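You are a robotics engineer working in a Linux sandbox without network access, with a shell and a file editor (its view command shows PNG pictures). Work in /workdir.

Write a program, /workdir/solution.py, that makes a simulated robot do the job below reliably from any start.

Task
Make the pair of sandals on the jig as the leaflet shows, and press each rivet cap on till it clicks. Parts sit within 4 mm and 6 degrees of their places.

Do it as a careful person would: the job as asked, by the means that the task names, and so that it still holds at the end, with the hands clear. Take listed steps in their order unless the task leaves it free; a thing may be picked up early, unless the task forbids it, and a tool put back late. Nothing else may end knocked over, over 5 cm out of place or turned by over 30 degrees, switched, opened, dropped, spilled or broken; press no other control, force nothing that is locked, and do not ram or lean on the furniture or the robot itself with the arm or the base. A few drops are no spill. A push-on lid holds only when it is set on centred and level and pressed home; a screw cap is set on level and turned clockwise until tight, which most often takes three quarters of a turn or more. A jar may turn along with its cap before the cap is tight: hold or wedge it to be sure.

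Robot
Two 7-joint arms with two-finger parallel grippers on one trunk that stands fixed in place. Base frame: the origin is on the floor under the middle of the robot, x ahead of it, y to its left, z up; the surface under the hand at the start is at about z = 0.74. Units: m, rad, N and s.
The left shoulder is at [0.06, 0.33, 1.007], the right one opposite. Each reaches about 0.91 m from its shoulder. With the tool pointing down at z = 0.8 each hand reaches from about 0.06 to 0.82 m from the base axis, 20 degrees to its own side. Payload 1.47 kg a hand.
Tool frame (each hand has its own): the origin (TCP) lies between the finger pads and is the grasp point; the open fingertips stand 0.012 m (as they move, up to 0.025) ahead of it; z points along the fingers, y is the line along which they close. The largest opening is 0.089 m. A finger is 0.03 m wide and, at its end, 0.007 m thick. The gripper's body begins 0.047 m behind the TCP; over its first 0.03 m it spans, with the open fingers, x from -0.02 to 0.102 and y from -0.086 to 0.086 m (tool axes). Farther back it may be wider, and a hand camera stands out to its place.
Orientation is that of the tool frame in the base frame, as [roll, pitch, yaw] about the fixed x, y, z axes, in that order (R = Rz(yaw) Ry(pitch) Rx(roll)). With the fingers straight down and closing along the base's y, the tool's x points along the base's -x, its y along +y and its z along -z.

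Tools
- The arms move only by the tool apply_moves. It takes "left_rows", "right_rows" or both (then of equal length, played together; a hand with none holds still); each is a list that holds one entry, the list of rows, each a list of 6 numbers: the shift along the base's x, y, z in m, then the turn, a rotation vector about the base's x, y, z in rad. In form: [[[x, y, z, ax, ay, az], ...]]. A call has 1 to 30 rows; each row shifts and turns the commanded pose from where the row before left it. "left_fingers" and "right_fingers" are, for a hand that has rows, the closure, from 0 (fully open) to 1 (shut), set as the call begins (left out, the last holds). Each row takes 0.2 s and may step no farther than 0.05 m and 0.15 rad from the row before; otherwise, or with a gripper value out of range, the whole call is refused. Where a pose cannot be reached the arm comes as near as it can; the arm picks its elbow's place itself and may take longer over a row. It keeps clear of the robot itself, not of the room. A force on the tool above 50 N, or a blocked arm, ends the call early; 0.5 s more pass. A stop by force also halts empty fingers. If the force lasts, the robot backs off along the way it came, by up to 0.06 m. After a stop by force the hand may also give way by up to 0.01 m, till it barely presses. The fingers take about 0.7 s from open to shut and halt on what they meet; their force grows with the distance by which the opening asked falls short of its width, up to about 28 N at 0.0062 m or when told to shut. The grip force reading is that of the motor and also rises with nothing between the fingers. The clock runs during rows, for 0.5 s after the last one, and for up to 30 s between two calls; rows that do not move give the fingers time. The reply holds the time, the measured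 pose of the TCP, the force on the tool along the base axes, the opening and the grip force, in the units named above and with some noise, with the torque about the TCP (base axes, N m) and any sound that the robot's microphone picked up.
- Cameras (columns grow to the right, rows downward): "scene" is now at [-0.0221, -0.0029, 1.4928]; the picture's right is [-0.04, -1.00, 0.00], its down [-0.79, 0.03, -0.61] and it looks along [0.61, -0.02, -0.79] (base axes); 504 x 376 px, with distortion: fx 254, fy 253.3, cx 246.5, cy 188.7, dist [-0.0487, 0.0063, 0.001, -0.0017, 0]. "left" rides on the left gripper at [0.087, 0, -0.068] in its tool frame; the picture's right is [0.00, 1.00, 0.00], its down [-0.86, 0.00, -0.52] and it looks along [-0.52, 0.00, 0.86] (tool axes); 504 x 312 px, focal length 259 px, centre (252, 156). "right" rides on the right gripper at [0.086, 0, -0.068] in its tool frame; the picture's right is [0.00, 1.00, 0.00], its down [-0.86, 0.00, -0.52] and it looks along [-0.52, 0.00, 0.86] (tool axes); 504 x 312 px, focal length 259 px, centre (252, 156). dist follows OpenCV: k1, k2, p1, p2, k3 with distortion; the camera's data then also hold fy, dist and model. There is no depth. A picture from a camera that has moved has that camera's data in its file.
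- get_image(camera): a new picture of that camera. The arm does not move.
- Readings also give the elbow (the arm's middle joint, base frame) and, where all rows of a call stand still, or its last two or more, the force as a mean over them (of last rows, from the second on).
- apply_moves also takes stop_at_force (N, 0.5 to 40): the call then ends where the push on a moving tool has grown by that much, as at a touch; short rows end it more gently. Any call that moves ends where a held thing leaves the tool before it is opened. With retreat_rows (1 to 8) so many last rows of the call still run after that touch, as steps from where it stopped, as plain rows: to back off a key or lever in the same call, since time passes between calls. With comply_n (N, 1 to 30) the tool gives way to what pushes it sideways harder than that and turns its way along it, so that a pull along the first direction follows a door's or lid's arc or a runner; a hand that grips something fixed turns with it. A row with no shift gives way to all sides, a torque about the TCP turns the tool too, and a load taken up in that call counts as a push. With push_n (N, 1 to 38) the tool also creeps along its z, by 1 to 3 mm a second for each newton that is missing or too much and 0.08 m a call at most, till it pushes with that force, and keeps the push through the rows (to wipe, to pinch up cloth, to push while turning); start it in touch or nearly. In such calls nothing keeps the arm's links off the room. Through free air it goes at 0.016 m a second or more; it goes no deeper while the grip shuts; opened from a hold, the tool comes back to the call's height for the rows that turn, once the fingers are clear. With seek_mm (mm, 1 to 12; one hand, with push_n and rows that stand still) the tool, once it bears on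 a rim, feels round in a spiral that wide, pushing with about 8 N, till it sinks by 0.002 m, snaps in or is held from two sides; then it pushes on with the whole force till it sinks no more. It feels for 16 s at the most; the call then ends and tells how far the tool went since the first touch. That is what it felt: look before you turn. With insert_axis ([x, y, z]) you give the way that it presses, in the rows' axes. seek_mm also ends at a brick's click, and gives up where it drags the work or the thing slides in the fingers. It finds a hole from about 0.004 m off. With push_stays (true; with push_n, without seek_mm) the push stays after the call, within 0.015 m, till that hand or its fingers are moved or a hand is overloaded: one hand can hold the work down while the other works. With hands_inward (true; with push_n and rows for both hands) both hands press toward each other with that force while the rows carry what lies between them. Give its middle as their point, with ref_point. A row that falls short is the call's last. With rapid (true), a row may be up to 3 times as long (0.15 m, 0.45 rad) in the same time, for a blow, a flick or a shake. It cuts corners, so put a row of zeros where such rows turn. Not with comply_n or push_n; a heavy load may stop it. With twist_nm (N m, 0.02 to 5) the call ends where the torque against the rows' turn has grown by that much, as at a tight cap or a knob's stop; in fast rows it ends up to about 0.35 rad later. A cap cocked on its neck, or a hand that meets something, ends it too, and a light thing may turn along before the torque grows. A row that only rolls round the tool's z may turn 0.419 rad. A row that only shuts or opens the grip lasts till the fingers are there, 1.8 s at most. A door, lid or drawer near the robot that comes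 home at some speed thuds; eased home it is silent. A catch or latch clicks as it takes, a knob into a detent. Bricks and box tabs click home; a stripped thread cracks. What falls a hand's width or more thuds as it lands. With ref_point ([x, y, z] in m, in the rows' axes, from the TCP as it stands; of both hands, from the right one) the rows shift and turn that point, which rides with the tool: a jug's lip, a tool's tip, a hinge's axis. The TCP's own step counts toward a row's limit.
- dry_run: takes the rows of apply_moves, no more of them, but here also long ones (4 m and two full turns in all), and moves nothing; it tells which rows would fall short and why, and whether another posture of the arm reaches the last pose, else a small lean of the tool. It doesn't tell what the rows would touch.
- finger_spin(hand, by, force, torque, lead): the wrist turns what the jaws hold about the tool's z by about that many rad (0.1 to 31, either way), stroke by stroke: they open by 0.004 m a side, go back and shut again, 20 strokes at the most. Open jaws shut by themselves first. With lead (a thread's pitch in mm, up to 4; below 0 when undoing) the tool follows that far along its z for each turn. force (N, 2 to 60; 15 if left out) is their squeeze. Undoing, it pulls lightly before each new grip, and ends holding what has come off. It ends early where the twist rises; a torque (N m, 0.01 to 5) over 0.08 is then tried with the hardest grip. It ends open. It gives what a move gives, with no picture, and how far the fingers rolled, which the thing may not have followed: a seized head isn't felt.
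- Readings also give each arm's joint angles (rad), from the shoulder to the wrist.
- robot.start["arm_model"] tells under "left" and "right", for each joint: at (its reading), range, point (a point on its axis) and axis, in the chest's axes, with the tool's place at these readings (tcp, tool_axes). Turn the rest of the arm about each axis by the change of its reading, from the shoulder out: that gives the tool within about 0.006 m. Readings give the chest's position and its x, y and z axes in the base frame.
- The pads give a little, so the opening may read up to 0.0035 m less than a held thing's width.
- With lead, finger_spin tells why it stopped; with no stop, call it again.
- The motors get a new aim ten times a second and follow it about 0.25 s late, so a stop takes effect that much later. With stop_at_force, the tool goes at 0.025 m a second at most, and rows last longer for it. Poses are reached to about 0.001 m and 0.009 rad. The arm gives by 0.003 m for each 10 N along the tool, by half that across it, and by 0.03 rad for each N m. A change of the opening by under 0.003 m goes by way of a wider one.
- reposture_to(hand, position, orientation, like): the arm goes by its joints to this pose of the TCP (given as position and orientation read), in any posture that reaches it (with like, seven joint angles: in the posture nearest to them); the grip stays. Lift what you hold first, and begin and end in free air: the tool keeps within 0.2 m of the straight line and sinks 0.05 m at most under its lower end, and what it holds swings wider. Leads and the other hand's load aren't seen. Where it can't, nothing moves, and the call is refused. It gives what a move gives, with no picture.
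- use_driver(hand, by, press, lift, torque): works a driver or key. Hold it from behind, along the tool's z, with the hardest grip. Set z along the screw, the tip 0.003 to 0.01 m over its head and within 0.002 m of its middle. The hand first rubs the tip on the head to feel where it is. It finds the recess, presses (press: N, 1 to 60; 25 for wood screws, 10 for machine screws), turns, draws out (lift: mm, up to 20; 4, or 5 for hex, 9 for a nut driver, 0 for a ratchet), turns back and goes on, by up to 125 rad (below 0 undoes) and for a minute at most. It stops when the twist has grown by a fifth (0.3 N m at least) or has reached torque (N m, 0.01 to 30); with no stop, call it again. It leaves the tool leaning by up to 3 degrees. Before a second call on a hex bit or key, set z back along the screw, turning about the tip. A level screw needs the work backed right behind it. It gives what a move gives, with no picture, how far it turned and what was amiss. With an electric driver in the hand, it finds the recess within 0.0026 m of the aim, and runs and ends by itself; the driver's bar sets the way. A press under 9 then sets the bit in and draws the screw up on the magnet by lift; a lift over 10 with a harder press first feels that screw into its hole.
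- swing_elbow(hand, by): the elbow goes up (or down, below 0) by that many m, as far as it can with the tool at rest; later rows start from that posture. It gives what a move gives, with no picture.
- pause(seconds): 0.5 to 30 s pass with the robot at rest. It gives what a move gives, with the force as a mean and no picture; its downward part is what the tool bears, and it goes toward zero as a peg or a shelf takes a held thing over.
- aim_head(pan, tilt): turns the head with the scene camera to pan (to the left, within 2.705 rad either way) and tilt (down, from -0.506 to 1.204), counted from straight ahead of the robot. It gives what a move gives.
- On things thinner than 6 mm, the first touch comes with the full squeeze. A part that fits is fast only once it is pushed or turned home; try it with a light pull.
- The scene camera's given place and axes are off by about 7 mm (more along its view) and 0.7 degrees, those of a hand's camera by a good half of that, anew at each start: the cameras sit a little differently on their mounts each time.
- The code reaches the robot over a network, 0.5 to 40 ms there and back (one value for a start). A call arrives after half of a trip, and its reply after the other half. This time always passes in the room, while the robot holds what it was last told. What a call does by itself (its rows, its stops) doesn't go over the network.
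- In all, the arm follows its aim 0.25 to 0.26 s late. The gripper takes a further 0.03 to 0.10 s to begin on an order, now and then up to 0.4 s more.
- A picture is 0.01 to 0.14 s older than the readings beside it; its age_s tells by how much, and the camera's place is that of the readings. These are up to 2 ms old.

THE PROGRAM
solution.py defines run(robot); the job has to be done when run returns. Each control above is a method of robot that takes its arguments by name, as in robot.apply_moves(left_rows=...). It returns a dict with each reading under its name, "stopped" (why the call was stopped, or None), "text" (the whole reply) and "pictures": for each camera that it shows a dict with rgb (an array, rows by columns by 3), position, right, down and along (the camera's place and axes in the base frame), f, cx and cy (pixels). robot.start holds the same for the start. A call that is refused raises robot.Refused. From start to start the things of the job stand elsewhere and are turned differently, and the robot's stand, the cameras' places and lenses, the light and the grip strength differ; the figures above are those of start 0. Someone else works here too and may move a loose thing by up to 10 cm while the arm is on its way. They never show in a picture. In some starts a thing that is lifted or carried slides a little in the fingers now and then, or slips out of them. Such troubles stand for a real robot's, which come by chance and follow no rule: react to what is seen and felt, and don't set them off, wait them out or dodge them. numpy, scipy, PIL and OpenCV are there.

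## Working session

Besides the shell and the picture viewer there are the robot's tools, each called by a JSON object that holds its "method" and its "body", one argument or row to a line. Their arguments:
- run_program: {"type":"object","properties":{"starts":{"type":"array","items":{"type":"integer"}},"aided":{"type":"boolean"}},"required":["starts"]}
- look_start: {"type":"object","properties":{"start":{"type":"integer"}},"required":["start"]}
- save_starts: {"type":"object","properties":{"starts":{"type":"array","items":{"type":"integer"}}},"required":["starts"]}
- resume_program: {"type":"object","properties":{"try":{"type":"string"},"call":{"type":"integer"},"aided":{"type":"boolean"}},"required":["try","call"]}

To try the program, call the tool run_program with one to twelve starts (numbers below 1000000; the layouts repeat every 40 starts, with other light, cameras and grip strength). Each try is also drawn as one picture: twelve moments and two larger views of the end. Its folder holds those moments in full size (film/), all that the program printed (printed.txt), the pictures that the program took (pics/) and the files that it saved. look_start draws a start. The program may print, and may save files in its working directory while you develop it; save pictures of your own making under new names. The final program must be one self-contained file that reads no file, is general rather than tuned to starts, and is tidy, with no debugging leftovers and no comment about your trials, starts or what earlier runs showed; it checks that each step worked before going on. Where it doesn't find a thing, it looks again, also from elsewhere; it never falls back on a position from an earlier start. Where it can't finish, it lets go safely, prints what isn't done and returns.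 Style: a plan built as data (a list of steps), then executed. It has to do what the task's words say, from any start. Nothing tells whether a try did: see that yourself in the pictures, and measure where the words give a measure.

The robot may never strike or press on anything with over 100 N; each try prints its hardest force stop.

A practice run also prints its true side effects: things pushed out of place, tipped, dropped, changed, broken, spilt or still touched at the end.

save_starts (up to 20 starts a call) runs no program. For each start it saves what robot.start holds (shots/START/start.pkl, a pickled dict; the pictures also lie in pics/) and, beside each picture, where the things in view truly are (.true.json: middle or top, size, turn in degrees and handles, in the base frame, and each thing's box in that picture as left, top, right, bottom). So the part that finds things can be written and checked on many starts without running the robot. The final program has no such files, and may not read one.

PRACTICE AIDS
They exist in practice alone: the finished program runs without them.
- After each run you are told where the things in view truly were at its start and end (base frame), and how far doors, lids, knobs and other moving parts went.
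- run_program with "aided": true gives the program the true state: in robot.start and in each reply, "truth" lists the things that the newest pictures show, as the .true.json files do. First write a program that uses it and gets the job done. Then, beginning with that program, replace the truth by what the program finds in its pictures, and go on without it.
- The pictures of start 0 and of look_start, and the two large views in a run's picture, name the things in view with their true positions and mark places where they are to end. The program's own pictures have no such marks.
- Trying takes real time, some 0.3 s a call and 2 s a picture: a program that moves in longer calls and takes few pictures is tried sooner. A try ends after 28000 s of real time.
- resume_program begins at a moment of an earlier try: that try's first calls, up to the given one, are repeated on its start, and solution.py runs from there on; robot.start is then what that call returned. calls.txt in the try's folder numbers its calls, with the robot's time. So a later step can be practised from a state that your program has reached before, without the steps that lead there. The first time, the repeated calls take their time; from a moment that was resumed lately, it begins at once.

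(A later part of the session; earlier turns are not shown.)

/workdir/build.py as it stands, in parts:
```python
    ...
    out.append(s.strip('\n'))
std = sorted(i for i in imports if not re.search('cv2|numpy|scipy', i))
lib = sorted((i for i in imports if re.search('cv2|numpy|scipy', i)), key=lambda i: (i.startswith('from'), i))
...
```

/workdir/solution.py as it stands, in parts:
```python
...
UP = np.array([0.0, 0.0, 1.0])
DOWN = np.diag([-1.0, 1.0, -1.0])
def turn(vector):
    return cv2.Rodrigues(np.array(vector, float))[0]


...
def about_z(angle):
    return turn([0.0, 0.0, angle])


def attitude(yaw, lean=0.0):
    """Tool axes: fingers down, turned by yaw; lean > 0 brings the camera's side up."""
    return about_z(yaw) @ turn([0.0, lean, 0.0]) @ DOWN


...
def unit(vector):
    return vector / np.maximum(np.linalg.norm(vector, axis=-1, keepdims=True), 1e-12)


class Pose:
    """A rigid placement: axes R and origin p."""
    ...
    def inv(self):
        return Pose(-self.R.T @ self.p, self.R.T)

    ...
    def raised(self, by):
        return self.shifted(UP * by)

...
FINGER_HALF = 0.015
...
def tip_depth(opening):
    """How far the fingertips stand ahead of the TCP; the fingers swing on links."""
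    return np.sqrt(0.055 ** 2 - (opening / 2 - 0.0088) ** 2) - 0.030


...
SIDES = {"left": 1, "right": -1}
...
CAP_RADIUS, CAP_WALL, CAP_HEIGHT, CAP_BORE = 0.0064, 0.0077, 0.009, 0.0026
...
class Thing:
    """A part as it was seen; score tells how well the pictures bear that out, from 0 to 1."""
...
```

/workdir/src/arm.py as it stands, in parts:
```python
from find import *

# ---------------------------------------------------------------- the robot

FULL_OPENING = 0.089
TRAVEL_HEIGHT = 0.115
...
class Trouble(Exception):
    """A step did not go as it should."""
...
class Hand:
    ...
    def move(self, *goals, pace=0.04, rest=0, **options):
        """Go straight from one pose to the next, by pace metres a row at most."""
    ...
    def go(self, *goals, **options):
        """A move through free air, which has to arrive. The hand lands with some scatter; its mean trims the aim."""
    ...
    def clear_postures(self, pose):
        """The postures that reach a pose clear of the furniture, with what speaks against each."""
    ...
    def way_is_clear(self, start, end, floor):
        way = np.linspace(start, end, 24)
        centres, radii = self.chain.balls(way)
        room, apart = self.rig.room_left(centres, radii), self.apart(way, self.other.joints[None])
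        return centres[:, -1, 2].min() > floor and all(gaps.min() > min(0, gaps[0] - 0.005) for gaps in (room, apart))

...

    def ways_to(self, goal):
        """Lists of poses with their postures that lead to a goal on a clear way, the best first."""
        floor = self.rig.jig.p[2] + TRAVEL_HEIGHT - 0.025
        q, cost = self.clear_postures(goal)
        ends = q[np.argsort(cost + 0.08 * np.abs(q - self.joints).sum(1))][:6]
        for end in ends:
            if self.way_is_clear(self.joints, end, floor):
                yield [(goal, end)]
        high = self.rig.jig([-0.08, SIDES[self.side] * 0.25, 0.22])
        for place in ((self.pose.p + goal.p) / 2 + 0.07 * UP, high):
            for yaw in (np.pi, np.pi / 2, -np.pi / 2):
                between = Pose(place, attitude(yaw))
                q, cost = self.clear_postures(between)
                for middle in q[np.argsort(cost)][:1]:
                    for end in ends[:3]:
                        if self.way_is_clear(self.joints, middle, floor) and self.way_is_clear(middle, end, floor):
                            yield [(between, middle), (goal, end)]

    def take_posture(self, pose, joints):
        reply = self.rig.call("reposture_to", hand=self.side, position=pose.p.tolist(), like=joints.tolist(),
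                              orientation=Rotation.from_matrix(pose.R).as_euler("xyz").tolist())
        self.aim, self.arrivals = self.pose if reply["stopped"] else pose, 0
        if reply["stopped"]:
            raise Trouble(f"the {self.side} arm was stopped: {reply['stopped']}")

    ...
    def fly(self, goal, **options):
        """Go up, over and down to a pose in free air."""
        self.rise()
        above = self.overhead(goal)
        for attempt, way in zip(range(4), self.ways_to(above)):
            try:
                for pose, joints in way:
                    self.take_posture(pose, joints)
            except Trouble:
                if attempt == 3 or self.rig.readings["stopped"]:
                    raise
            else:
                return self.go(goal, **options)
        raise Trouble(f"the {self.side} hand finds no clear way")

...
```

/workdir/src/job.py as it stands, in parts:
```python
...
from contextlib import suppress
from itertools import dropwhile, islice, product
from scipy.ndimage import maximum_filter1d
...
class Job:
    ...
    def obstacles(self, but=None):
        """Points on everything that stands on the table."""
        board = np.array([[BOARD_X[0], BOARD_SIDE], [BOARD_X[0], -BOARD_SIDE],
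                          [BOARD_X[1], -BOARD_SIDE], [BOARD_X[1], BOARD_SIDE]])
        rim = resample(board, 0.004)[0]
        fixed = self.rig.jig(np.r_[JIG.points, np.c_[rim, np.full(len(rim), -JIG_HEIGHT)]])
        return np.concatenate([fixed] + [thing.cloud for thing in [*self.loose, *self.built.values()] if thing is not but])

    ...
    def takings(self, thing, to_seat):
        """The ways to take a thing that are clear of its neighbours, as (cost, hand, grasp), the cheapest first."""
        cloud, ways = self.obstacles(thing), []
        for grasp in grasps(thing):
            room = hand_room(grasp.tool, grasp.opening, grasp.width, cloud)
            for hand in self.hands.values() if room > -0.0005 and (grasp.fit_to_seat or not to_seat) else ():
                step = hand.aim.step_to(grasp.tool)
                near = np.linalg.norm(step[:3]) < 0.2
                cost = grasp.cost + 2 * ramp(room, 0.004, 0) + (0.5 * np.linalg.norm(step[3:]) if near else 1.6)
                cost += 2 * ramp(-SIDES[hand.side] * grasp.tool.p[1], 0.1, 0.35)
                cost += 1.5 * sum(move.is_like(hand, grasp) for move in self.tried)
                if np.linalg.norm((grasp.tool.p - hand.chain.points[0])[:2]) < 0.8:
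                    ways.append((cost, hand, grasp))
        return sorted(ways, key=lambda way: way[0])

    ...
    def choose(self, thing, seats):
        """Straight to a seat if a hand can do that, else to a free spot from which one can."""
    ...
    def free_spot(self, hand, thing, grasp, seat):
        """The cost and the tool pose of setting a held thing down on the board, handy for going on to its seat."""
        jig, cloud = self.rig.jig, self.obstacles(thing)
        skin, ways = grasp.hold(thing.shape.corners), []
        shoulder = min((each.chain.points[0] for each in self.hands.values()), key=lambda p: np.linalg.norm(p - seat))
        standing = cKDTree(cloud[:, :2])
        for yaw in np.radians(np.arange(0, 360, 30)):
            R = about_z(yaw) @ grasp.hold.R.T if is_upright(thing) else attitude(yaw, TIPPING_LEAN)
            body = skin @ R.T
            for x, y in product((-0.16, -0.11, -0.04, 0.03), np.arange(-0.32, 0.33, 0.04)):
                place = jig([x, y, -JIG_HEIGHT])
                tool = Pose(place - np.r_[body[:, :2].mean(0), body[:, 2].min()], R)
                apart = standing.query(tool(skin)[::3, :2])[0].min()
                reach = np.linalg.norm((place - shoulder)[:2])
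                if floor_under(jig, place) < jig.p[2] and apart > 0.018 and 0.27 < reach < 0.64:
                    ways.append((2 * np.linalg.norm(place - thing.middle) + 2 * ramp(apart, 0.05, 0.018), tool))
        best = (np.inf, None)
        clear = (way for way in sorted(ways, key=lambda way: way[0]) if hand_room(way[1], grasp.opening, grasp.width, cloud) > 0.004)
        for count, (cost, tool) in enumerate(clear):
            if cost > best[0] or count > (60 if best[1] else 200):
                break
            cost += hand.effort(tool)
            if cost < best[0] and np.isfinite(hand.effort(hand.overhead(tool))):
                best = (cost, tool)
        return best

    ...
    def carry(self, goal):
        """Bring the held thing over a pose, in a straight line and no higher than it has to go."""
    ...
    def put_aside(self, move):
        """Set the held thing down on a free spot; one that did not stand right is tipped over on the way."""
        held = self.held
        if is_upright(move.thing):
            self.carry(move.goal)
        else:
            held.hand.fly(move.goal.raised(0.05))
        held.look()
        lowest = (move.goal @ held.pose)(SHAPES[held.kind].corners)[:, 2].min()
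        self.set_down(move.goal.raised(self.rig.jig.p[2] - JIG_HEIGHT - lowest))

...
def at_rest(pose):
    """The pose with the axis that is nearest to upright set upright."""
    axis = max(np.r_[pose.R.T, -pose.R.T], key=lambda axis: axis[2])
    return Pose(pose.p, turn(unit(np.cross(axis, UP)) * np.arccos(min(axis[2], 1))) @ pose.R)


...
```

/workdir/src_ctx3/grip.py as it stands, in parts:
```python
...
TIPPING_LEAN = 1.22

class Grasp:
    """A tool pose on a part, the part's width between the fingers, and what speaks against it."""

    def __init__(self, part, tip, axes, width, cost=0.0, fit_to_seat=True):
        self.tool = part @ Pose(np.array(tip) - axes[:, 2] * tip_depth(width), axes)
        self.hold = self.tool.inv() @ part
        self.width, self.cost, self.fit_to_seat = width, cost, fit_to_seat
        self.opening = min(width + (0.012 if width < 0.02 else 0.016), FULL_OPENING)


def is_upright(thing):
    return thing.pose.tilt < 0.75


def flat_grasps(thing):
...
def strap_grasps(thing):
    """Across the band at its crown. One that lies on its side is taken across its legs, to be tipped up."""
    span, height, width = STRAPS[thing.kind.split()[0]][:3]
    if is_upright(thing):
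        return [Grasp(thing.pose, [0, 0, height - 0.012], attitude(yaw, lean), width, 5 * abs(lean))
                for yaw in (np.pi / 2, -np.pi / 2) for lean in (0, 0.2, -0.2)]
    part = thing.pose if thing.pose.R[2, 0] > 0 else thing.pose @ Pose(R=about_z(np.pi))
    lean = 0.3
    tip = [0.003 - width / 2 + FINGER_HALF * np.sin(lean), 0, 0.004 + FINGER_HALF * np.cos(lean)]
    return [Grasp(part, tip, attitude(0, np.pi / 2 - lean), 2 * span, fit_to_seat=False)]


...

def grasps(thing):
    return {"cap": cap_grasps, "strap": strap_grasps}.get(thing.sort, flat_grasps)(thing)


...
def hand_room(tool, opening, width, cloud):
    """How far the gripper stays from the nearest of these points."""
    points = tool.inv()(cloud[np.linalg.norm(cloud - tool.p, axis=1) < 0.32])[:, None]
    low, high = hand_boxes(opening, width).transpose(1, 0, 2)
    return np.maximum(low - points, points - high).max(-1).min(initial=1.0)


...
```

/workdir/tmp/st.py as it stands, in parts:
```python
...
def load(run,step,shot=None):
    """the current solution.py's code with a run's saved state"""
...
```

View /workdir/tmp/a.png

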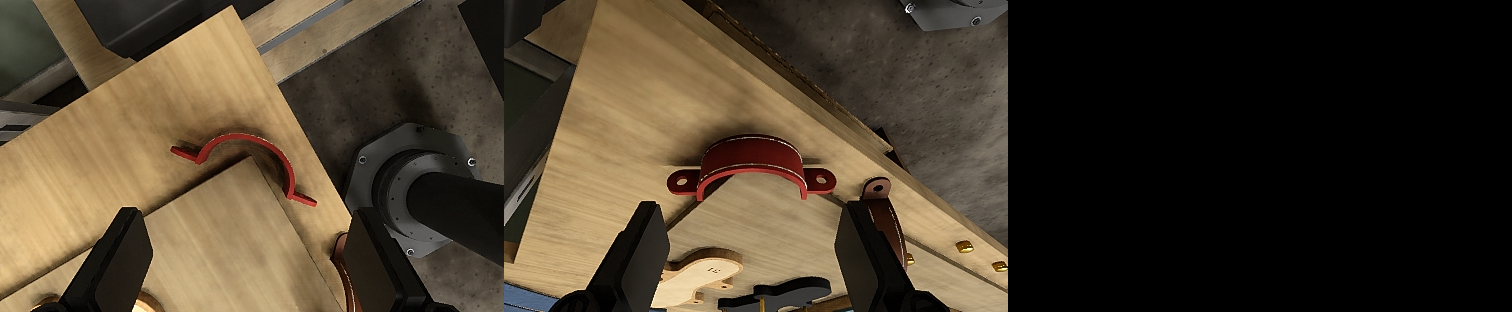

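```bash
cd /workdir && grep -n -B6 -A8 'REFUSED' runs/018_start2/log.txt | cut -c1-210 | head -30; grep -A14 'move right cap aside' runs/018_start2/log.txt | grep 'repos\|move' | cut -c1-200;  grep -A14 'aside' runs/018_start1/log.txt | grep 'repos\|move' | cut -c1-200
```

```text
109-   t144.9 apply r n5 p[ 0.3615 -0.2175  0.7666] w0.0243 f[ 0.1 -0.2  0.1] q[ 0.3 -0.   0.1  2.8  0.   0.4 -2.4] {'stop_at_force': 6}  
110-   t146.9 apply r n4 p[ 0.3615 -0.2175  0.7666] w0.0130 f[-0.4  0.2  0.7] q[ 0.3 -0.   0.1  2.8  0.   0.4 -2.4] {'right_fingers': 1.0}  
111-   t148.0 apply r n3 p[ 0.3616 -0.2177  0.7865] w0.0130 f[ 0.3  0.4 -0.2] q[ 0.3 -0.1  0.1  2.8  0.   0.5 -2.4]   
112-   [pic v020 right]
113-   held cap 1.0 [-0.4 -0.  -0.3  0.   4.4 -0. ] [-9.8 -0.  21.2]
114-   t149.2 apply r n3 p[ 0.3632 -0.2186  0.884 ] w0.0130 f[ 0.2 -0.3  0.7] q[ 0.2 -0.4  0.1  2.7  0.1  0.9 -2.4]   
115:   REFUSED reposture_to reposture_to was refused: it found no way there; nothing moved
116:   REFUSED reposture_to reposture_to was refused: it found no way there; nothing moved
117:   REFUSED reposture_to reposture_to was refused: it found no way there; nothing moved
118:   REFUSED reposture_to reposture_to was refused: it found no way there; nothing moved
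119-TROUBLE reposture_to was refused: it found no way there; nothing moved
120-   t151.2 apply r n7 p[ 0.3625 -0.2176  0.8162] w0.0130 f[ 0.5  0.4 -0.4] q[ 0.2 -0.2  0.1  2.8  0.   0.6 -2.4]   
121-   t152.3 apply r n3 p[ 0.3625 -0.2178  0.7747] w0.0130 f[ 0.3 -0.2 -0.3] q[ 0.2 -0.1  0.1  2.8  0.   0.4 -2.4]   
122-   t154.5 apply r n14 p[ 0.3612 -0.2177  0.7664] w0.0130 f[-1.3  0.   1.1] q[ 0.2 -0.   0.1  2.8  0.   0.4 -2.4] {'stop_at_force': 2.5} stopped in row 9 (right hand): the force on the tool changed by as muc
123-   t155.8 apply r n3 p[ 0.3621 -0.2176  0.7661] w0.0246 f[ 0.3  0.6 -0.1] q[ 0.2 -0.   0.1  2.8  0.   0.4 -2.4] {'right_fingers': 0.719}  
124-   t156.8 apply r n2 p[ 0.3613 -0.2171  0.7962] w0.0246 f[-0.7 -0.8  0.2] q[ 0.2 -0.1  0.1  2.8  0.   0.5 -2.4]   
125-   t157.9 apply r n3 p[ 0.3629 -0.215   0.8826] w0.0246 f[ 0.7 -0.1  0.7] q[ 0.3 -0.4  0.1  2.7  0.1  0.8 -2.4]   
126-   t162.4 repos r n0 p[ 0.3002 -0.3135  1.0094] w0.0246 f[ 0.7 -0.9 -0.3] q[ 0.1 -0.9  0.   2.6  0.   1.4  0.1]   
move right cap aside [0.416 0.024 0.773]
   REFUSED reposture_to reposture_to was refused: it found no way there; nothing moved
   REFUSED reposture_to reposture_to was refused: it found no way there; nothing moved
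   REFUSED reposture_to reposture_to was refused: it found no way there; nothing moved
   REFUSED reposture_to reposture_to was refused: it found no way there; nothing moved
TROUBLE reposture_to was refused: it found no way there; nothing moved
move right cap aside [0.416 0.024 0.773]
   t213.1 repos r n0 p[0.4164 0.0253 0.8843] w0.0126 f[ 0.4  0.6 -0.7] q[ 1.2  0.4  0.   2.  -1.2  1.4  2.5]   
move right cap aside [0.417 0.023 0.772]
   t255.5 repos r n0 p[0.4272 0.0193 0.9552] w0.0130 f[0.3 0.3 0.1] q[0.7 0.1 0.  1.9 0.  1.1 0.8]   
   t258.3 repos r n0 p[0.4174 0.0243 0.8838] w0.0130 f[-0.3 -0.1 -0.6] q[ 1.2  0.4 -0.   2.  -1.2  1.4  2.5]   
move right cap aside [0.423 0.008 0.772]
   t145.3 repos r n0 p[0.4238 0.0085 0.8843] w0.0128 f[ 0.5  0.4 -0.4] q[ 1.2  0.7 -0.   1.6 -0.9  1.8  2.5]   
move right red strap aside [ 0.417 -0.085  0.775]
   t358.6 repos r n0 p[ 0.4024 -0.2688  0.9547] w0.0638 f[ 0.2  0.2 -0.1] q[ 0.2 -0.4  0.   2.5  0.   1.1  0.2]   
   t362.1 repos r n0 p[ 0.4175 -0.085   0.8845] w0.0638 f[ 1.   0.7 -0.5] q[ 0.9 -0.1  0.1  2.7 -2.   1.   2.7]   
```

```bash
cd /workdir && cat > tmp/ed.py <<'E'
def sub(path, old, new):
    path='/workdir/src/'+path if '/' not in path else path
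    s = open(path).read()
    assert s.count(old) == 1, (path, old[:60], s.count(old))
    open(path, 'w').write(s.replace(old, new))
def between(path, start, end, new):
    path='/workdir/src/'+path if '/' not in path else path
    s = open(path).read()
    i = s.index(start); j = s.index(end, i) if end else len(s)
    open(path, 'w').write(s[:i] + new + s[j:])
E
PYTHONPATH=tmp python3 - <<'E'
from ed import *
between('arm.py','    def ways_to','    def take_posture','''    def ways_to(self, goal):
        """Lists of poses with their postures that lead to a goal on a clear way, the best first."""
        floor = self.rig.jig.p[2] + TRAVEL_HEIGHT - 0.025
        q, cost = self.clear_postures(goal)
        ends = q[np.argsort(cost + 0.08 * np.abs(q - self.joints).sum(1))][:6]
        yield from islice(([(goal, end)] for end in ends if self.way_is_clear(self.joints, end, floor)), 2)
        places = (self.pose.p + goal.p) / 2 + 0.07 * UP, self.rig.jig([-0.08, SIDES[self.side] * 0.25, 0.22])
        for place, yaw in product(places, (np.pi, np.pi / 2, -np.pi / 2)):
            between = Pose(place, attitude(yaw))
            q, cost = self.clear_postures(between)
            if len(q) and self.way_is_clear(self.joints, q[cost.argmin()], floor):
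                yield from islice(([(between, q[cost.argmin()]), (goal, end)] for end in ends
                                   if self.way_is_clear(q[cost.argmin()], end, floor)), 1)

''')
between('arm.py','        for attempt, way in zip','        raise Trouble(f"the {self.side} hand finds','''        for way in self.ways_to(above):
            try:
                for pose, joints in way:
                    self.take_posture(pose, joints)
            except Trouble:
                if self.rig.readings["stopped"]:
                    raise
            else:
                return self.go(goal, **options)
''')
sub('arm.py','from find import *\n','from find import *\nfrom itertools import islice, product\n')
sub('job.py','from itertools import dropwhile, islice, product','from itertools import dropwhile')
between('grip.py','class Grasp','def is_upright','''class Grasp:
    """A tool pose on a part, the part's width between the fingers, and what speaks against it.

    use tells what the grasp is good for: to "fit" the part, to "tip" it over, or only to "shift" it.
    """

    def __init__(self, part, tip, axes, width, cost=0.0, use="fit", play=None):
        self.tool = part @ Pose(np.array(tip) - axes[:, 2] * tip_depth(width), axes)
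        self.hold = self.tool.inv() @ part
        self.width, self.cost, self.use = width, cost, use
        self.opening = min(width + (play or (0.012 if width < 0.02 else 0.016)), FULL_OPENING)


''')
between('grip.py','    lean = 0.3\n','def grasps','''    by_legs = [Grasp(part, [rise - width / 2 + FINGER_HALF * np.sin(lean), 0, 0.004 + FINGER_HALF * np.cos(lean)],
                     attitude(0, np.pi / 2 - lean), 2 * span, 100 * rise + 2 * (0.3 - lean), "tip")
               for rise in (0.003, 0.007, 0.011) for lean in (0.3, 0.18)]
    upright = part @ Pose([0, 0, height - 0.003], turn([0, np.pi / 2, 0]))
    by_crown = [Grasp(part, [0, 0, height - 0.003], (part.inv() @ upright).R @ attitude(yaw), 0.006, 8.0, "shift", 0.016)
                for yaw in (np.pi / 2, -np.pi / 2)]
    return by_legs + by_crown


def cap_grasps(thing):
    """Near the fingers' edge, since a post stands close to its strap; nearer still for tipping a cap over."""
    width, yaws, centre = 2 * CAP_RADIUS, np.radians(np.arange(0, 360, 22.5)), thing.pose.p
    if is_upright(thing):
        return [Grasp(Pose(centre, about_z(yaw)), [inset - FINGER_HALF, 0, 0.0025 - CAP_WALL / 2 + rise],
                      attitude(0, lean), width, cost, "shift" if lean else "fit")
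                for yaw in yaws for inset, lean, rise, cost in
                ((0.007, 0, 0, 0), (0.0045, 0, 0, 0.7), (0.005, 0.2, 0.001, 1.0))]
    if thing.pose.tilt > 2.4:
        return [Grasp(Pose(centre, about_z(yaw) @ DOWN), [FINGER_HALF - 0.005, 0, CAP_HEIGHT - CAP_WALL / 2 - 0.0017],
                      np.eye(3), width, use="tip") for yaw in yaws]
    dome = unit(thing.pose.R[:, 2] * [1, 1, 0])
    part = Pose(centre, np.c_[UP, np.cross(dome, UP), dome])
    to_tip = [Grasp(part, [0.002 - CAP_RADIUS, 0, FINGER_HALF - 0.004], attitude(0, np.pi / 2), width, cost, "tip", play)
              for play, cost in ((0.012, 0.0), (0.007, 1.0))]
    to_shift = [Grasp(part, part.inv()(centre + axes @ [FINGER_HALF - 0.006, 0, CAP_RADIUS - 0.002]), part.R.T @ axes,
                      0.012, 8.0, "shift") for axes in map(attitude, yaws)]
    return to_tip + to_shift


''')
sub('grip.py','''    upright = part @ Pose([0, 0, height - 0.003], turn([0, np.pi / 2, 0]))
    by_crown = [Grasp(part, [0, 0, height - 0.003], (part.inv() @ upright).R @ attitude(yaw), 0.006, 8.0, "shift", 0.016)
                for yaw in (np.pi / 2, -np.pi / 2)]
''','''    by_crown = [Grasp(part, [0, 0, height - 0.003], turn([0, np.pi / 2, 0]) @ attitude(yaw), 0.006, 8.0, "shift", 0.016)
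                for yaw in (np.pi / 2, -np.pi / 2)]
''')
sub('job.py','(grasp.fit_to_seat or not to_seat)','(grasp.use == "fit" or not to_seat)')
sub('job.py','R = about_z(yaw) @ grasp.hold.R.T if is_upright(thing) else attitude(yaw, TIPPING_LEAN)',
 'R = attitude(yaw, TIPPING_LEAN) if grasp.use == "tip" else about_z(yaw) @ lying.R @ grasp.hold.R.T')
sub('job.py','''        standing = cKDTree(cloud[:, :2])
''','''        standing, lying = cKDTree(cloud[:, :2]), at_rest(grasp.tool @ grasp.hold)
''')
sub('job.py','''        if is_upright(move.thing):
            self.carry(move.goal)
        else:
            held.hand.fly(move.goal.raised(0.05))
''','''        if move.grasp.use == "tip":
            held.hand.fly(move.goal.raised(0.05))
        else:
            self.carry(move.goal)
''')
E
python3 - <<'E'
import re
s=open('/workdir/build.py').read()
s=s.replace("std = sorted(","""its = sorted({n.strip() for i in imports if i.startswith('from itertools') for n in i.split('import')[1].split(',')})
imports = [i for i in imports if not i.startswith('from itertools')] + ['from itertools import ' + ', '.join(its) + '\\n']
std = sorted(""")
open('/workdir/build.py','w').write(s)
E
python3 build.py grip,job dev; head -12 solution.py; cd tmp; python3 - <<'E'
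from st import *
m,job=load('018_start1',4)
np.set_printoptions(precision=4,suppress=True,linewidth=170)
t=[t for t in job.loose if t.kind=='red strap' and t.pose.tilt>1][0]
cloud=job.obstacles(t)
for g in m.grasps(t):
    print(g.use,g.tool.p,g.tool.R[:,2],g.tool.R[:,1],g.opening,round(m.hand_room(g.tool,g.opening,g.width,cloud),4), g.hold.p)
job.tried=[]
t0=time.time(); mv=job.choose(t,[]); print(mv.grasp.use,mv.goal.p,time.time()-t0)
c=m.Thing('cap',m.Pose([0.3835,-0.1,0.7464],m.about_z(0.9)@m.turn([0,np.pi/2,0])))
job.loose=[t for t in job.loose if np.linalg.norm(t.middle-c.middle)>0.03]+[c]
cloud=job.obstacles(c)
for g in m.grasps(c)[:6]:
    print(g.use,g.tool.p,g.tool.R[:,2],g.tool.R[:,1],g.opening,round(m.hand_room(g.tool,g.opening,g.width,cloud),4), g.hold.p)
t0=time.time(); mv=job.choose(c,[]); print(mv.grasp.use,mv.grasp.tool.R,mv.goal.p,mv.goal.R,time.time()-t0)
E
```

```text
1814 lines
from contextlib import suppress
from functools import cached_property
from itertools import dropwhile, islice, product

import cv2
import numpy as np
from scipy import fft
from scipy.ndimage import maximum_filter1d
from scipy.spatial import cKDTree
from scipy.spatial.transform import Rotation

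UP = np.array([0.0, 0.0, 1.0])
tip [ 0.3846 -0.4507  0.7663] [ 0.2187  0.1851 -0.9581] [-0.6167  0.7871  0.0113] 0.079 -0.0009 [-0.0192  0.      0.0202]
tip [ 0.386  -0.4495  0.7651] [ 0.1266  0.1133 -0.9855] [-0.6167  0.7871  0.0113] 0.079 -0.0029 [-0.0198  0.      0.0163]
tip [ 0.3846 -0.4507  0.7703] [ 0.2187  0.1851 -0.9581] [-0.6167  0.7871  0.0113] 0.079 0.0029 [-0.018  0.     0.024]
tip [ 0.3861 -0.4495  0.7691] [ 0.1266  0.1133 -0.9855] [-0.6167  0.7871  0.0113] 0.079 0.001 [-0.019   0.      0.0202]
tip [ 0.3847 -0.4507  0.7743] [ 0.2187  0.1851 -0.9581] [-0.6167  0.7871  0.0113] 0.079 0.0068 [-0.0168  0.      0.0278]
tip [ 0.3862 -0.4495  0.7731] [ 0.1266  0.1133 -0.9855] [-0.6167  0.7871  0.0113] 0.079 0.005 [-0.0183  0.      0.0241]
shift [ 0.3837 -0.4516  0.7774] [-0.0146  0.003  -0.9999] [-0.7871 -0.6168  0.0097] 0.022 0.0036 [-0.     -0.0256  0.0247]
shift [ 0.3837 -0.4516  0.7774] [-0.0146  0.003  -0.9999] [ 0.7871  0.6168 -0.0097] 0.022 0.0036 [0.     0.0256 0.0247]
tip [0.413  0.035  0.7768] 4.044055461883545
tip [ 0.3903 -0.0914  0.7669] [-0. -0. -1.] [ 0.7833 -0.6216  0.    ] 0.024800000000000003 -0.007 [-0.011   0.      0.0205]
tip [ 0.3903 -0.0914  0.7669] [-0. -0. -1.] [ 0.7833 -0.6216  0.    ] 0.0198 -0.007 [-0.011   0.      0.0205]
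shift [ 0.3745 -0.1     0.7669] [ 0.  0. -1.] [-0.  1.  0.] 0.024 0.0007 [-0.009   0.      0.0205]
shift [ 0.3752 -0.1034  0.7669] [ 0.  0. -1.] [-0.3827  0.9239  0.    ] 0.024 -0.004 [-0.009   0.      0.0205]
shift [ 0.3771 -0.1064  0.7669] [ 0.  0. -1.] [-0.7071  0.7071  0.    ] 0.024 -0.0066 [-0.009   0.      0.0205]
shift [ 0.3801 -0.1083  0.7669] [ 0.  0. -1.] [-0.9239  0.3827  0.    ] 0.024 -0.007 [-0.009   0.      0.0205]
shift [[-1. -0.  0.]
 [ 0.  1.  0.]
 [ 0.  0. -1.]] [ 0.4795 -0.3161  0.7758] [[ 0.  1.  0.]
 [ 1. -0.  0.]
 [ 0.  0. -1.]] 1.0636765956878662
```

{"method": "run_program", "body": {
  "starts": [40,43,46,49]
}}

```text
start 40: the program ran to its end; ended at 742 s after 504 calls; force stops 0; side effects: none; picture: runs/019_start40/film.png
truly, at the start (base frame, m): left-foot sandal sole middle [0.623, 0.248, 0.764], turned -91.0 degrees; left-foot cork footbed middle [0.709, 0.391, 0.754], turned 83.0 degrees; red toe strap middle [0.464, 0.377, 0.763], turned 29.0 degrees; brown instep strap middle [0.474, 0.165, 0.772], turned -85.0 degrees; right-foot sandal sole middle [0.65, -0.2, 0.764], turned -90.0 degrees; right-foot cork footbed middle [0.65, -0.332, 0.754], turned -90.0 degrees; red toe strap middle [0.439, -0.378, 0.76], turned -132.0 degrees; brown instep strap middle [0.469, -0.268, 0.772], turned -173.0 degrees; rivet cap middle [0.415, -0.016, 0.745], turned 85.0 degrees; rivet cap middle [0.408, 0.161, 0.745], turned 162.0 degrees; rivet cap middle [0.525, 0.166, 0.754], turned -128.0 degrees; rivet cap middle [0.444, 0.006, 0.754], turned -84.0 degrees; rivet cap middle [0.431, -0.08, 0.745], turned -12.0 degrees; rivet cap middle [0.525, -0.346, 0.754], turned -124.0 degrees; rivet cap middle [0.41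, 0.059, 0.746], turned -83.0 degrees; rivet cap middle [0.457, -0.189, 0.754], turned -112.0 degrees
truly, at the end (base frame, m): left-foot sandal sole middle [0.64, 0.068, 0.78], turned -91.0 degrees; left-foot cork footbed middle [0.64, 0.067, 0.782], turned -90.0 degrees; red toe strap middle [0.682, 0.068, 0.801], turned 90.0 degrees; brown instep strap middle [0.608, 0.068, 0.81], turned -90.0 degrees; right-foot sandal sole middle [0.641, -0.056, 0.78], turned -90.0 degrees; right-foot cork footbed middle [0.642, -0.057, 0.782], turned -90.0 degrees; red toe strap middle [0.683, -0.057, 0.801], turned -90.0 degrees; brown instep strap middle [0.61, -0.057, 0.81], turned 90.0 degrees; rivet cap middle [0.61, -0.094, 0.795], turned 85.0 degrees; rivet cap middle [0.684, -0.014, 0.795], turned -79.0 degrees; rivet cap middle [0.684, -0.1, 0.795], turned 158.0 degrees; yellow right-foot shoe last middle [0.24, -0.698, 1.074], turned 99.0 degrees
left footbed on the left sandal: the left footbed slipped out of the fingers
Both sandals are made.

start 43: the program ran to its end; ended at 251 s after 191 calls; force stops 0; side effects: none; picture: runs/019_start43/film.png
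truly, at the start (base frame, m): left-foot sandal sole middle [0.5, 0.16, 0.764], turned -90.0 degrees; left-foot cork footbed middle [0.5, 0.292, 0.754], turned -90.0 degrees; red toe strap middle [0.302, 0.35, 0.76], turned -79.0 degrees; brown instep strap middle [0.54, 0.393, 0.764], turned 13.0 degrees; right-foot sandal sole middle [0.5, -0.25, 0.764], turned -90.0 degrees; right-foot cork footbed middle [0.512, -0.452, 0.753], turned -63.0 degrees; red toe strap middle [0.319, -0.395, 0.763], turned -5.0 degrees; brown instep strap middle [0.324, -0.238, 0.772], turned 16.0 degrees; rivet cap middle [0.326, 0.027, 0.754], turned 119.0 degrees; rivet cap middle [0.358, -0.327, 0.754], turned 72.0 degrees; sandal jig middle [0.49, -0.045, 0.759], turned -90.0 degrees; sandal making board middle [0.455, -0.045, 0.744], turned -90.0 degrees
truly, at the end (base frame, m): left-foot sandal sole middle [0.49, 0.017, 0.78], turned -90.0 degrees; left-foot cork footbed middle [0.49, 0.016, 0.782], turned -90.0 degrees; red toe strap middle [0.302, 0.35, 0.76], turned -79.0 degrees; brown instep strap middle [0.54, 0.393, 0.764], turned 13.0 degrees; right-foot sandal sole middle [0.49, -0.107, 0.78], turned -90.0 degrees; right-foot cork footbed middle [0.512, -0.452, 0.753], turned -63.0 degrees; red toe strap middle [0.319, -0.395, 0.763], turned -5.0 degrees; brown instep strap middle [0.324, -0.238, 0.772], turned 16.0 degrees; rivet cap middle [0.326, 0.027, 0.754], turned 119.0 degrees; rivet cap middle [0.264, 0.068, 0.745], turned -115.0 degrees; rivet cap middle [0.263, 0.185, 0.745], turned 30.0 degrees; rivet cap middle [0.322, 0.146, 0.754], turned 63.0 degrees; rivet cap middle [0.275, -0.113, 0.745], turned -128.0 degrees; rivet cap middle [0.261, -0.002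, 0.745], turned -168.0 degrees; rivet cap middle [0.358, -0.327, 0.754], turned 72.0 degrees; rivet cap middle [0.292, -0.293, 0.754], turned 148.0 degrees
right footbed on the right sandal: the right hand did not arrive: stopped in row 3 (right hand): the arm was blocked; the commanded pose is now the measured one
right footbed on the right sandal: the right hand did not arrive: stopped in row 3 (right hand): the arm was blocked; the commanded pose is now the measured one
right footbed on the right sandal: the right hand did not arrive: stopped in row 3 (right hand): the arm was blocked; the commanded pose is now the measured one
right footbed on the right sandal: the right hand did not arrive: stopped in row 3 (right hand): the arm was blocked; the commanded pose is now the measured one
right footbed on the right sandal: the right hand did not arrive: stopped in row 2 (right hand): the arm was blocked; the commanded pose is now the measured one
right footbed on the right sandal: the right hand did not arrive: stopped in row 3 (right hand): the arm was blocked; the commanded pose is now the measured one
right footbed on the right sandal: the right hand did not arrive: stopped in row 2 (right hand): the arm was blocked; the commanded pose is now the measured one
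right footbed on the right sandal: the right hand did not arrive: stopped in row 3 (right hand): the arm was blocked; the commanded pose is now the measured one
Not done: right footbed on the right sandal

start 46: the program ran to its end; ended at 244 s after 174 calls; force stops 8, the hardest at 50 N; side effects: none; picture: runs/019_start46/film.png
truly, at the start (base frame, m): left-foot sandal sole middle [0.65, 0.21, 0.764], turned -90.0 degrees; left-foot cork footbed middle [0.7, 0.389, 0.754], turned -165.0 degrees; red toe strap middle [0.489, 0.424, 0.76], turned -75.0 degrees; brown instep strap middle [0.469, 0.247, 0.772], turned -154.0 degrees; right-foot sandal sole middle [0.65, -0.2, 0.764], turned -90.0 degrees; right-foot cork footbed middle [0.666, -0.424, 0.751], turned -75.0 degrees; red toe strap middle [0.467, -0.32, 0.763], turned 15.0 degrees; brown instep strap middle [0.476, -0.209, 0.772], turned -114.0 degrees; rivet cap middle [0.5, 0.051, 0.754], turned -163.0 degrees; rivet cap middle [0.427, -0.246, 0.745], turned 176.0 degrees; rivet cap middle [0.53, 0.33, 0.754], turned 4.0 degrees; rivet cap middle [0.446, 0.136, 0.754], turned -177.0 degrees; rivet cap middle [0.493, 0.315, 0.754], turned 14.0 degrees; rivet cap middle [0.422, -0.04, 0.745], turned -154.0 degrees; rivet cap middle [0.718, -0.324, 0.754], turned 98.0 degrees; rivet cap middle [0.407, -0.19, 0.745], turned -179.0 degrees
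truly, at the end (base frame, m): left-foot sandal sole middle [0.641, 0.067, 0.78], turned -91.0 degrees; left-foot cork footbed middle [0.641, 0.066, 0.782], turned -91.0 degrees; red toe strap middle [0.489, 0.424, 0.76], turned -75.0 degrees; brown instep strap middle [0.469, 0.247, 0.772], turned -154.0 degrees; right-foot sandal sole middle [0.64, -0.057, 0.78], turned -90.0 degrees; right-foot cork footbed middle [0.666, -0.424, 0.751], turned -75.0 degrees; red toe strap middle [0.467, -0.32, 0.763], turned 15.0 degrees; brown instep strap middle [0.476, -0.209, 0.772], turned -114.0 degrees; rivet cap middle [0.5, 0.051, 0.754], turned -163.0 degrees; rivet cap middle [0.446, 0.136, 0.754], turned -177.0 degrees; rivet cap middle [0.407, -0.19, 0.745], turned -179.0 degrees
right footbed on the right sandal: the right arm was stopped: stopped (right hand): the force on the tool passed its limit at 50 N (the readings are from after the stop); the commanded pose is now the measured one
right footbed on the right sandal: the right arm was stopped: stopped (right hand): the force on the tool passed its limit at 50 N (the readings are from after the stop); the commanded pose is now the measured one
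right footbed on the right sandal: the right arm was stopped: stopped (right hand): the force on the tool passed its limit at 50 N (the readings are from after the stop); the commanded pose is now the measured one
right footbed on the right sandal: the right arm was stopped: stopped (right hand): the force on the tool passed its limit at 50 N (the readings are from after the stop); the commanded pose is now the measured one
right footbed on the right sandal: the right arm was stopped: stopped (right hand): the force on the tool passed its limit at 50 N (the readings are from after the stop); the commanded pose is now the measured one
right footbed on the right sandal: the right arm was stopped: stopped (right hand): the force on the tool passed its limit at 50 N (the readings are from after the stop); the commanded pose is now the measured one
right footbed on the right sandal: the right arm was stopped: stopped (right hand): the force on the tool passed its limit at 50 N (the readings are from after the stop); the commanded pose is now the measured one
right footbed on the right sandal: the right arm was stopped: stopped (right hand): the force on the tool passed its limit at 50 N (the readings are from after the stop); the commanded pose is now the measured one
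Not done: right footbed on the right sandal

start 49: the program ran to its end; ended at 705 s after 509 calls; force stops 0; side effects: none; picture: runs/019_start49/film.png
truly, at the start (base frame, m): left-foot sandal sole middle [0.55, 0.21, 0.764], turned -90.0 degrees; left-foot cork footbed middle [0.563, 0.395, 0.754], turned -106.0 degrees; red toe strap middle [0.38, 0.402, 0.763], turned -14.0 degrees; brown instep strap middle [0.319, 0.12, 0.764], turned 91.0 degrees; right-foot sandal sole middle [0.55, -0.2, 0.764], turned -90.0 degrees; right-foot cork footbed middle [0.552, -0.356, 0.754], turned -90.0 degrees; red toe strap middle [0.319, -0.095, 0.754], turned 90.0 degrees; brown instep strap middle [0.389, -0.289, 0.772], turned -128.0 degrees; rivet cap middle [0.411, 0.256, 0.754], turned 15.0 degrees; rivet cap middle [0.369, -0.149, 0.754], turned 178.0 degrees; rivet cap middle [0.316, -0.011, 0.745], turned 169.0 degrees; rivet cap middle [0.399, 0.32, 0.754], turned -63.0 degrees; rivet cap middle [0.329, -0.215, 0.745], turned -101.0 degrees; rivet cap middle [0.393, 0.193, 0.754], turned -27.0 degrees; rivet cap middle [0.324, -0.283, 0.745], turned 71.0 degrees; rivet cap middle [0.397, -0.223, 0.754], turned 101.0 degrees
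truly, at the end (base frame, m): left-foot sandal sole middle [0.54, 0.068, 0.78], turned -90.0 degrees; left-foot cork footbed middle [0.541, 0.068, 0.782], turned -90.0 degrees; red toe strap middle [0.583, 0.068, 0.801], turned -90.0 degrees; brown instep strap middle [0.509, 0.069, 0.81], turned 89.0 degrees; right-foot sandal sole middle [0.541, -0.057, 0.78], turned -91.0 degrees; right-foot cork footbed middle [0.542, -0.056, 0.782], turned -91.0 degrees; red toe strap middle [0.583, -0.057, 0.801], turned 89.0 degrees; brown instep strap middle [0.51, -0.057, 0.81], turned -91.0 degrees; rivet cap middle [0.583, 0.025, 0.795], turned 20.0 degrees; rivet cap middle [0.509, 0.03, 0.795], turned -146.0 degrees; rivet cap middle [0.583, 0.111, 0.795], turned -65.0 degrees
right sole on the right sandal: the right sole slipped out of the fingers
right footbed on the right sandal: the right footbed slipped out of the fingers
cap 2 of the left sandal: the cap is no longer where it was
Both sandals are made.
```

```bash
cd /workdir && for s in 43 46; do grep -A22 '== right footbed' runs/019_start$s/log.txt | cut -c1-230; done; grep -c . runs/019_start43/log.txt; python3 - <<'E'
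import cv2,numpy as np,glob
ims=[cv2.imread(sorted(glob.glob(f'/workdir/runs/019_start{s}/film/*'))[k]) for s in (43,46) for k in (9,10)]
print(ims[0].shape)
cv2.imwrite('/workdir/tmp/a.png',np.vstack([np.hstack(ims[:2]),np.hstack(ims[2:])]))
E
```

```text
== right footbed on the right sandal (step 7, call 136, cpu 33)
   t188.4 apply l n1 p[0.4249 0.0168 0.8835] w0.0890 f[-0.3 -0.3  0.3] q[ 0.5  0.1  0.2  2.1 -0.   0.9  0.7]   
   t190.8 repos l n0 p[0.2992 0.554  1.0089] w0.0890 f[-1.2  0.2  0.4] q[-0.7 -0.5 -0.   2.4 -0.   1.3 -0.8]   
   t191.8 apply l n2 p[0.2992 0.554  1.0089] w0.0890 f[-0.1 -0.3 -0.5] q[-0.7 -0.5 -0.   2.4 -0.   1.3 -0.8]   
   t193.7 repos r n0 p[ 0.4858 -0.453   0.8954] w0.0889 f[0.  0.1 0. ] q[-0.3 -0.2 -0.   2.6  0.4  0.3 -0.7]   
   t194.6 apply r n2 p[ 0.4857 -0.4531  0.8953] w0.0889 f[ 0.5 -0.3  0.3] q[-0.3 -0.2 -0.   2.6  0.4  0.3 -0.7] {'right_fingers': 0.0}  
   [pic v032 right]
   seen right footbed 1.0 [ 0.5119 -0.4526  0.7536] tilt 6  None
   t196.7 repos r n0 p[ 0.4541 -0.4827  0.8841] w0.0889 f[ 0.4  0.6 -0.5] q[-0.3 -0.  -0.1  2.3  0.1  0.9 -1. ]   {'the right wrist leant on something, up to 12 N': ''}
   t197.7 apply r n3 p[ 0.456  -0.4821  0.856 ] w0.0669 f[ 0.3 -0.5  0.2] q[-0.3  0.  -0.1  2.3  0.2  0.8 -1. ] {'right_fingers': 0.249} stopped in row 3 (right hand): the arm was blocked; the commanded pose is now the measured on
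TROUBLE the right hand did not arrive: stopped in row 3 (right hand): the arm was blocked; the commanded pose is now the measured one
   t198.4 apply r n1 p[ 0.4559 -0.4829  0.8832] w0.0669 f[-0.5  0.5  0. ] q[-0.3 -0.  -0.1  2.3  0.1  0.9 -1. ]   {'the right wrist leant on something, up to 8 N': '', 'stops so far': 1}
   t200.3 repos r n0 p[ 0.4857 -0.454   0.8952] w0.0669 f[ 0.5  0.4 -0.3] q[-0.2 -0.2 -0.   2.6  0.4  0.3 -0.7]   {'the right wrist leant on something, up to 6 N': '', 'stops so far': 1}
   t201.6 apply r n2 p[ 0.4859 -0.454   0.8951] w0.0890 f[-0.3  0.5 -0.2] q[-0.2 -0.2 -0.   2.6  0.4  0.3 -0.7] {'right_fingers': 0.0}  {'stops so far': 1}
   [pic v033 right]
   seen right footbed 1.0 [ 0.5118 -0.4527  0.7536] tilt 6  None
   t203.8 repos r n0 p[ 0.4541 -0.4828  0.8843] w0.0890 f[-0.5 -1.1  0.9] q[-0.3 -0.  -0.1  2.3  0.1  0.9 -1. ]   {'the right wrist leant on something, up to 9 N': '', 'stops so far': 1}
   t204.8 apply r n3 p[ 0.4552 -0.4834  0.8515] w0.0670 f[-0.2  0.4  0.4] q[-0.3  0.1 -0.1  2.3  0.2  0.8 -1. ] {'right_fingers': 0.249} stopped in row 3 (right hand): the arm was blocked; the commanded pose is now the measured on
TROUBLE the right hand did not arrive: stopped in row 3 (right hand): the arm was blocked; the commanded pose is now the measured one
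   t205.5 apply r n1 p[ 0.4556 -0.4827  0.884 ] w0.0670 f[-0.5 -0.5  0.4] q[-0.3 -0.  -0.1  2.3  0.1  0.9 -1. ]   {'stops so far': 2}
   t207.5 repos r n0 p[ 0.486  -0.4534  0.895 ] w0.0670 f[ 0.1 -0.2  1.1] q[-0.2 -0.2 -0.   2.6  0.4  0.3 -0.7]   {'stops so far': 2}
   t208.6 apply r n2 p[ 0.486  -0.4533  0.895 ] w0.0889 f[ 0.5  0.4 -0.3] q[-0.2 -0.2 -0.   2.6  0.4  0.3 -0.7] {'right_fingers': 0.0}  {'stops so far': 2}
   [pic v034 right]
== right footbed on the right sandal (step 7, call 137, cpu 34)
   t197.3 apply l n1 p[0.5755 0.0668 0.883 ] w0.0887 f[ 0.1 -0.7  0.2] q[ 0.6  0.4 -0.1  1.7  0.1  1.   0.4]   
   t200.3 repos l n0 p[0.3003 0.6041 1.0088] w0.0887 f[ 0.8 -0.1  0.1] q[-0.9 -0.4  0.   2.3  0.   1.2 -0.9]   
   t202.0 apply l n2 p[0.2993 0.6041 1.0088] w0.0887 f[0.2 0.4 0.2] q[-0.9 -0.4  0.   2.3  0.   1.2 -0.9]   
   t204.0 repos r n0 p[ 0.6437 -0.4114  0.8912] w0.0887 f[0.7 0.  0.1] q[-0.1  0.3  0.   2.1 -0.4  0.4  0.8]   
   t204.9 apply r n2 p[ 0.6434 -0.4116  0.8915] w0.0887 f[ 0.  -0.4 -0.4] q[-0.1  0.3  0.   2.1 -0.4  0.4  0.8] {'right_fingers': 0.0}  
   [pic v032 right]
   seen right footbed 1.0 [ 0.6657 -0.424   0.7509] tilt 5  None
   t207.4 repos r n0 p[ 0.6223 -0.4273  0.8815] w0.0887 f[-0.6  1.1 -1. ] q[-0.1  0.3 -0.   2.  -0.3  0.7  0.3]  stopped (right hand): the force on the tool passed its limit at 50 N (the readings are from after the stop); the comm
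TROUBLE the right arm was stopped: stopped (right hand): the force on the tool passed its limit at 50 N (the readings are from after the stop); the commanded pose is now the measured one
   t209.1 repos r n0 p[ 0.6434 -0.4107  0.8923] w0.0887 f[ 0.1 -0.3  0.6] q[-0.1  0.3 -0.   2.1 -0.4  0.4  0.8]   {'stops so far': '1, the hardest at 50 N'}
   t209.9 apply r n2 p[ 0.6433 -0.411   0.8921] w0.0887 f[0.1 0.  0.4] q[-0.1  0.3 -0.   2.1 -0.4  0.4  0.8] {'right_fingers': 0.0}  {'stops so far': '1, the hardest at 50 N'}
   [pic v033 right]
   seen right footbed 1.0 [ 0.6657 -0.4243  0.7508] tilt 5  None
   t212.3 repos r n0 p[ 0.6218 -0.426   0.8828] w0.0887 f[-0.1 -0.5 -0.4] q[-0.1  0.3 -0.   2.  -0.2  0.7  0.2]  stopped (right hand): the force on the tool passed its limit at 50 N (the readings are from after the stop); the comm
TROUBLE the right arm was stopped: stopped (right hand): the force on the tool passed its limit at 50 N (the readings are from after the stop); the commanded pose is now the measured one
   t214.0 repos r n0 p[ 0.6428 -0.4112  0.8923] w0.0887 f[-0.7  0.  -0.4] q[-0.1  0.3 -0.   2.1 -0.4  0.4  0.8]   {'stops so far': '2, the hardest at 50 N'}
   t214.9 apply r n2 p[ 0.6433 -0.4116  0.8925] w0.0887 f[-0.1 -0.1 -0.5] q[-0.1  0.3 -0.   2.1 -0.4  0.4  0.8] {'right_fingers': 0.0}  {'stops so far': '2, the hardest at 50 N'}
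   [pic v034 right]
   seen right footbed 1.0 [ 0.6658 -0.4239  0.7509] tilt 5  None
   t217.2 repos r n0 p[ 0.6227 -0.4263  0.8815] w0.0887 f[0.6 0.4 0.3] q[-0.1  0.3 -0.   2.  -0.2  0.7  0.2]  stopped (right hand): the force on the tool passed its limit at 50 N (the readings are from after the stop); the command
TROUBLE the right arm was stopped: stopped (right hand): the force on the tool passed its limit at 50 N (the readings are from after the stop); the commanded pose is now the measured one
   t219.0 repos r n0 p[ 0.6432 -0.4116  0.8917] w0.0887 f[-0.5  0.7  0.5] q[-0.1  0.3 -0.   2.1 -0.4  0.4  0.8]   {'stops so far': '3, the hardest at 50 N'}
253
(400, 640, 3)
```

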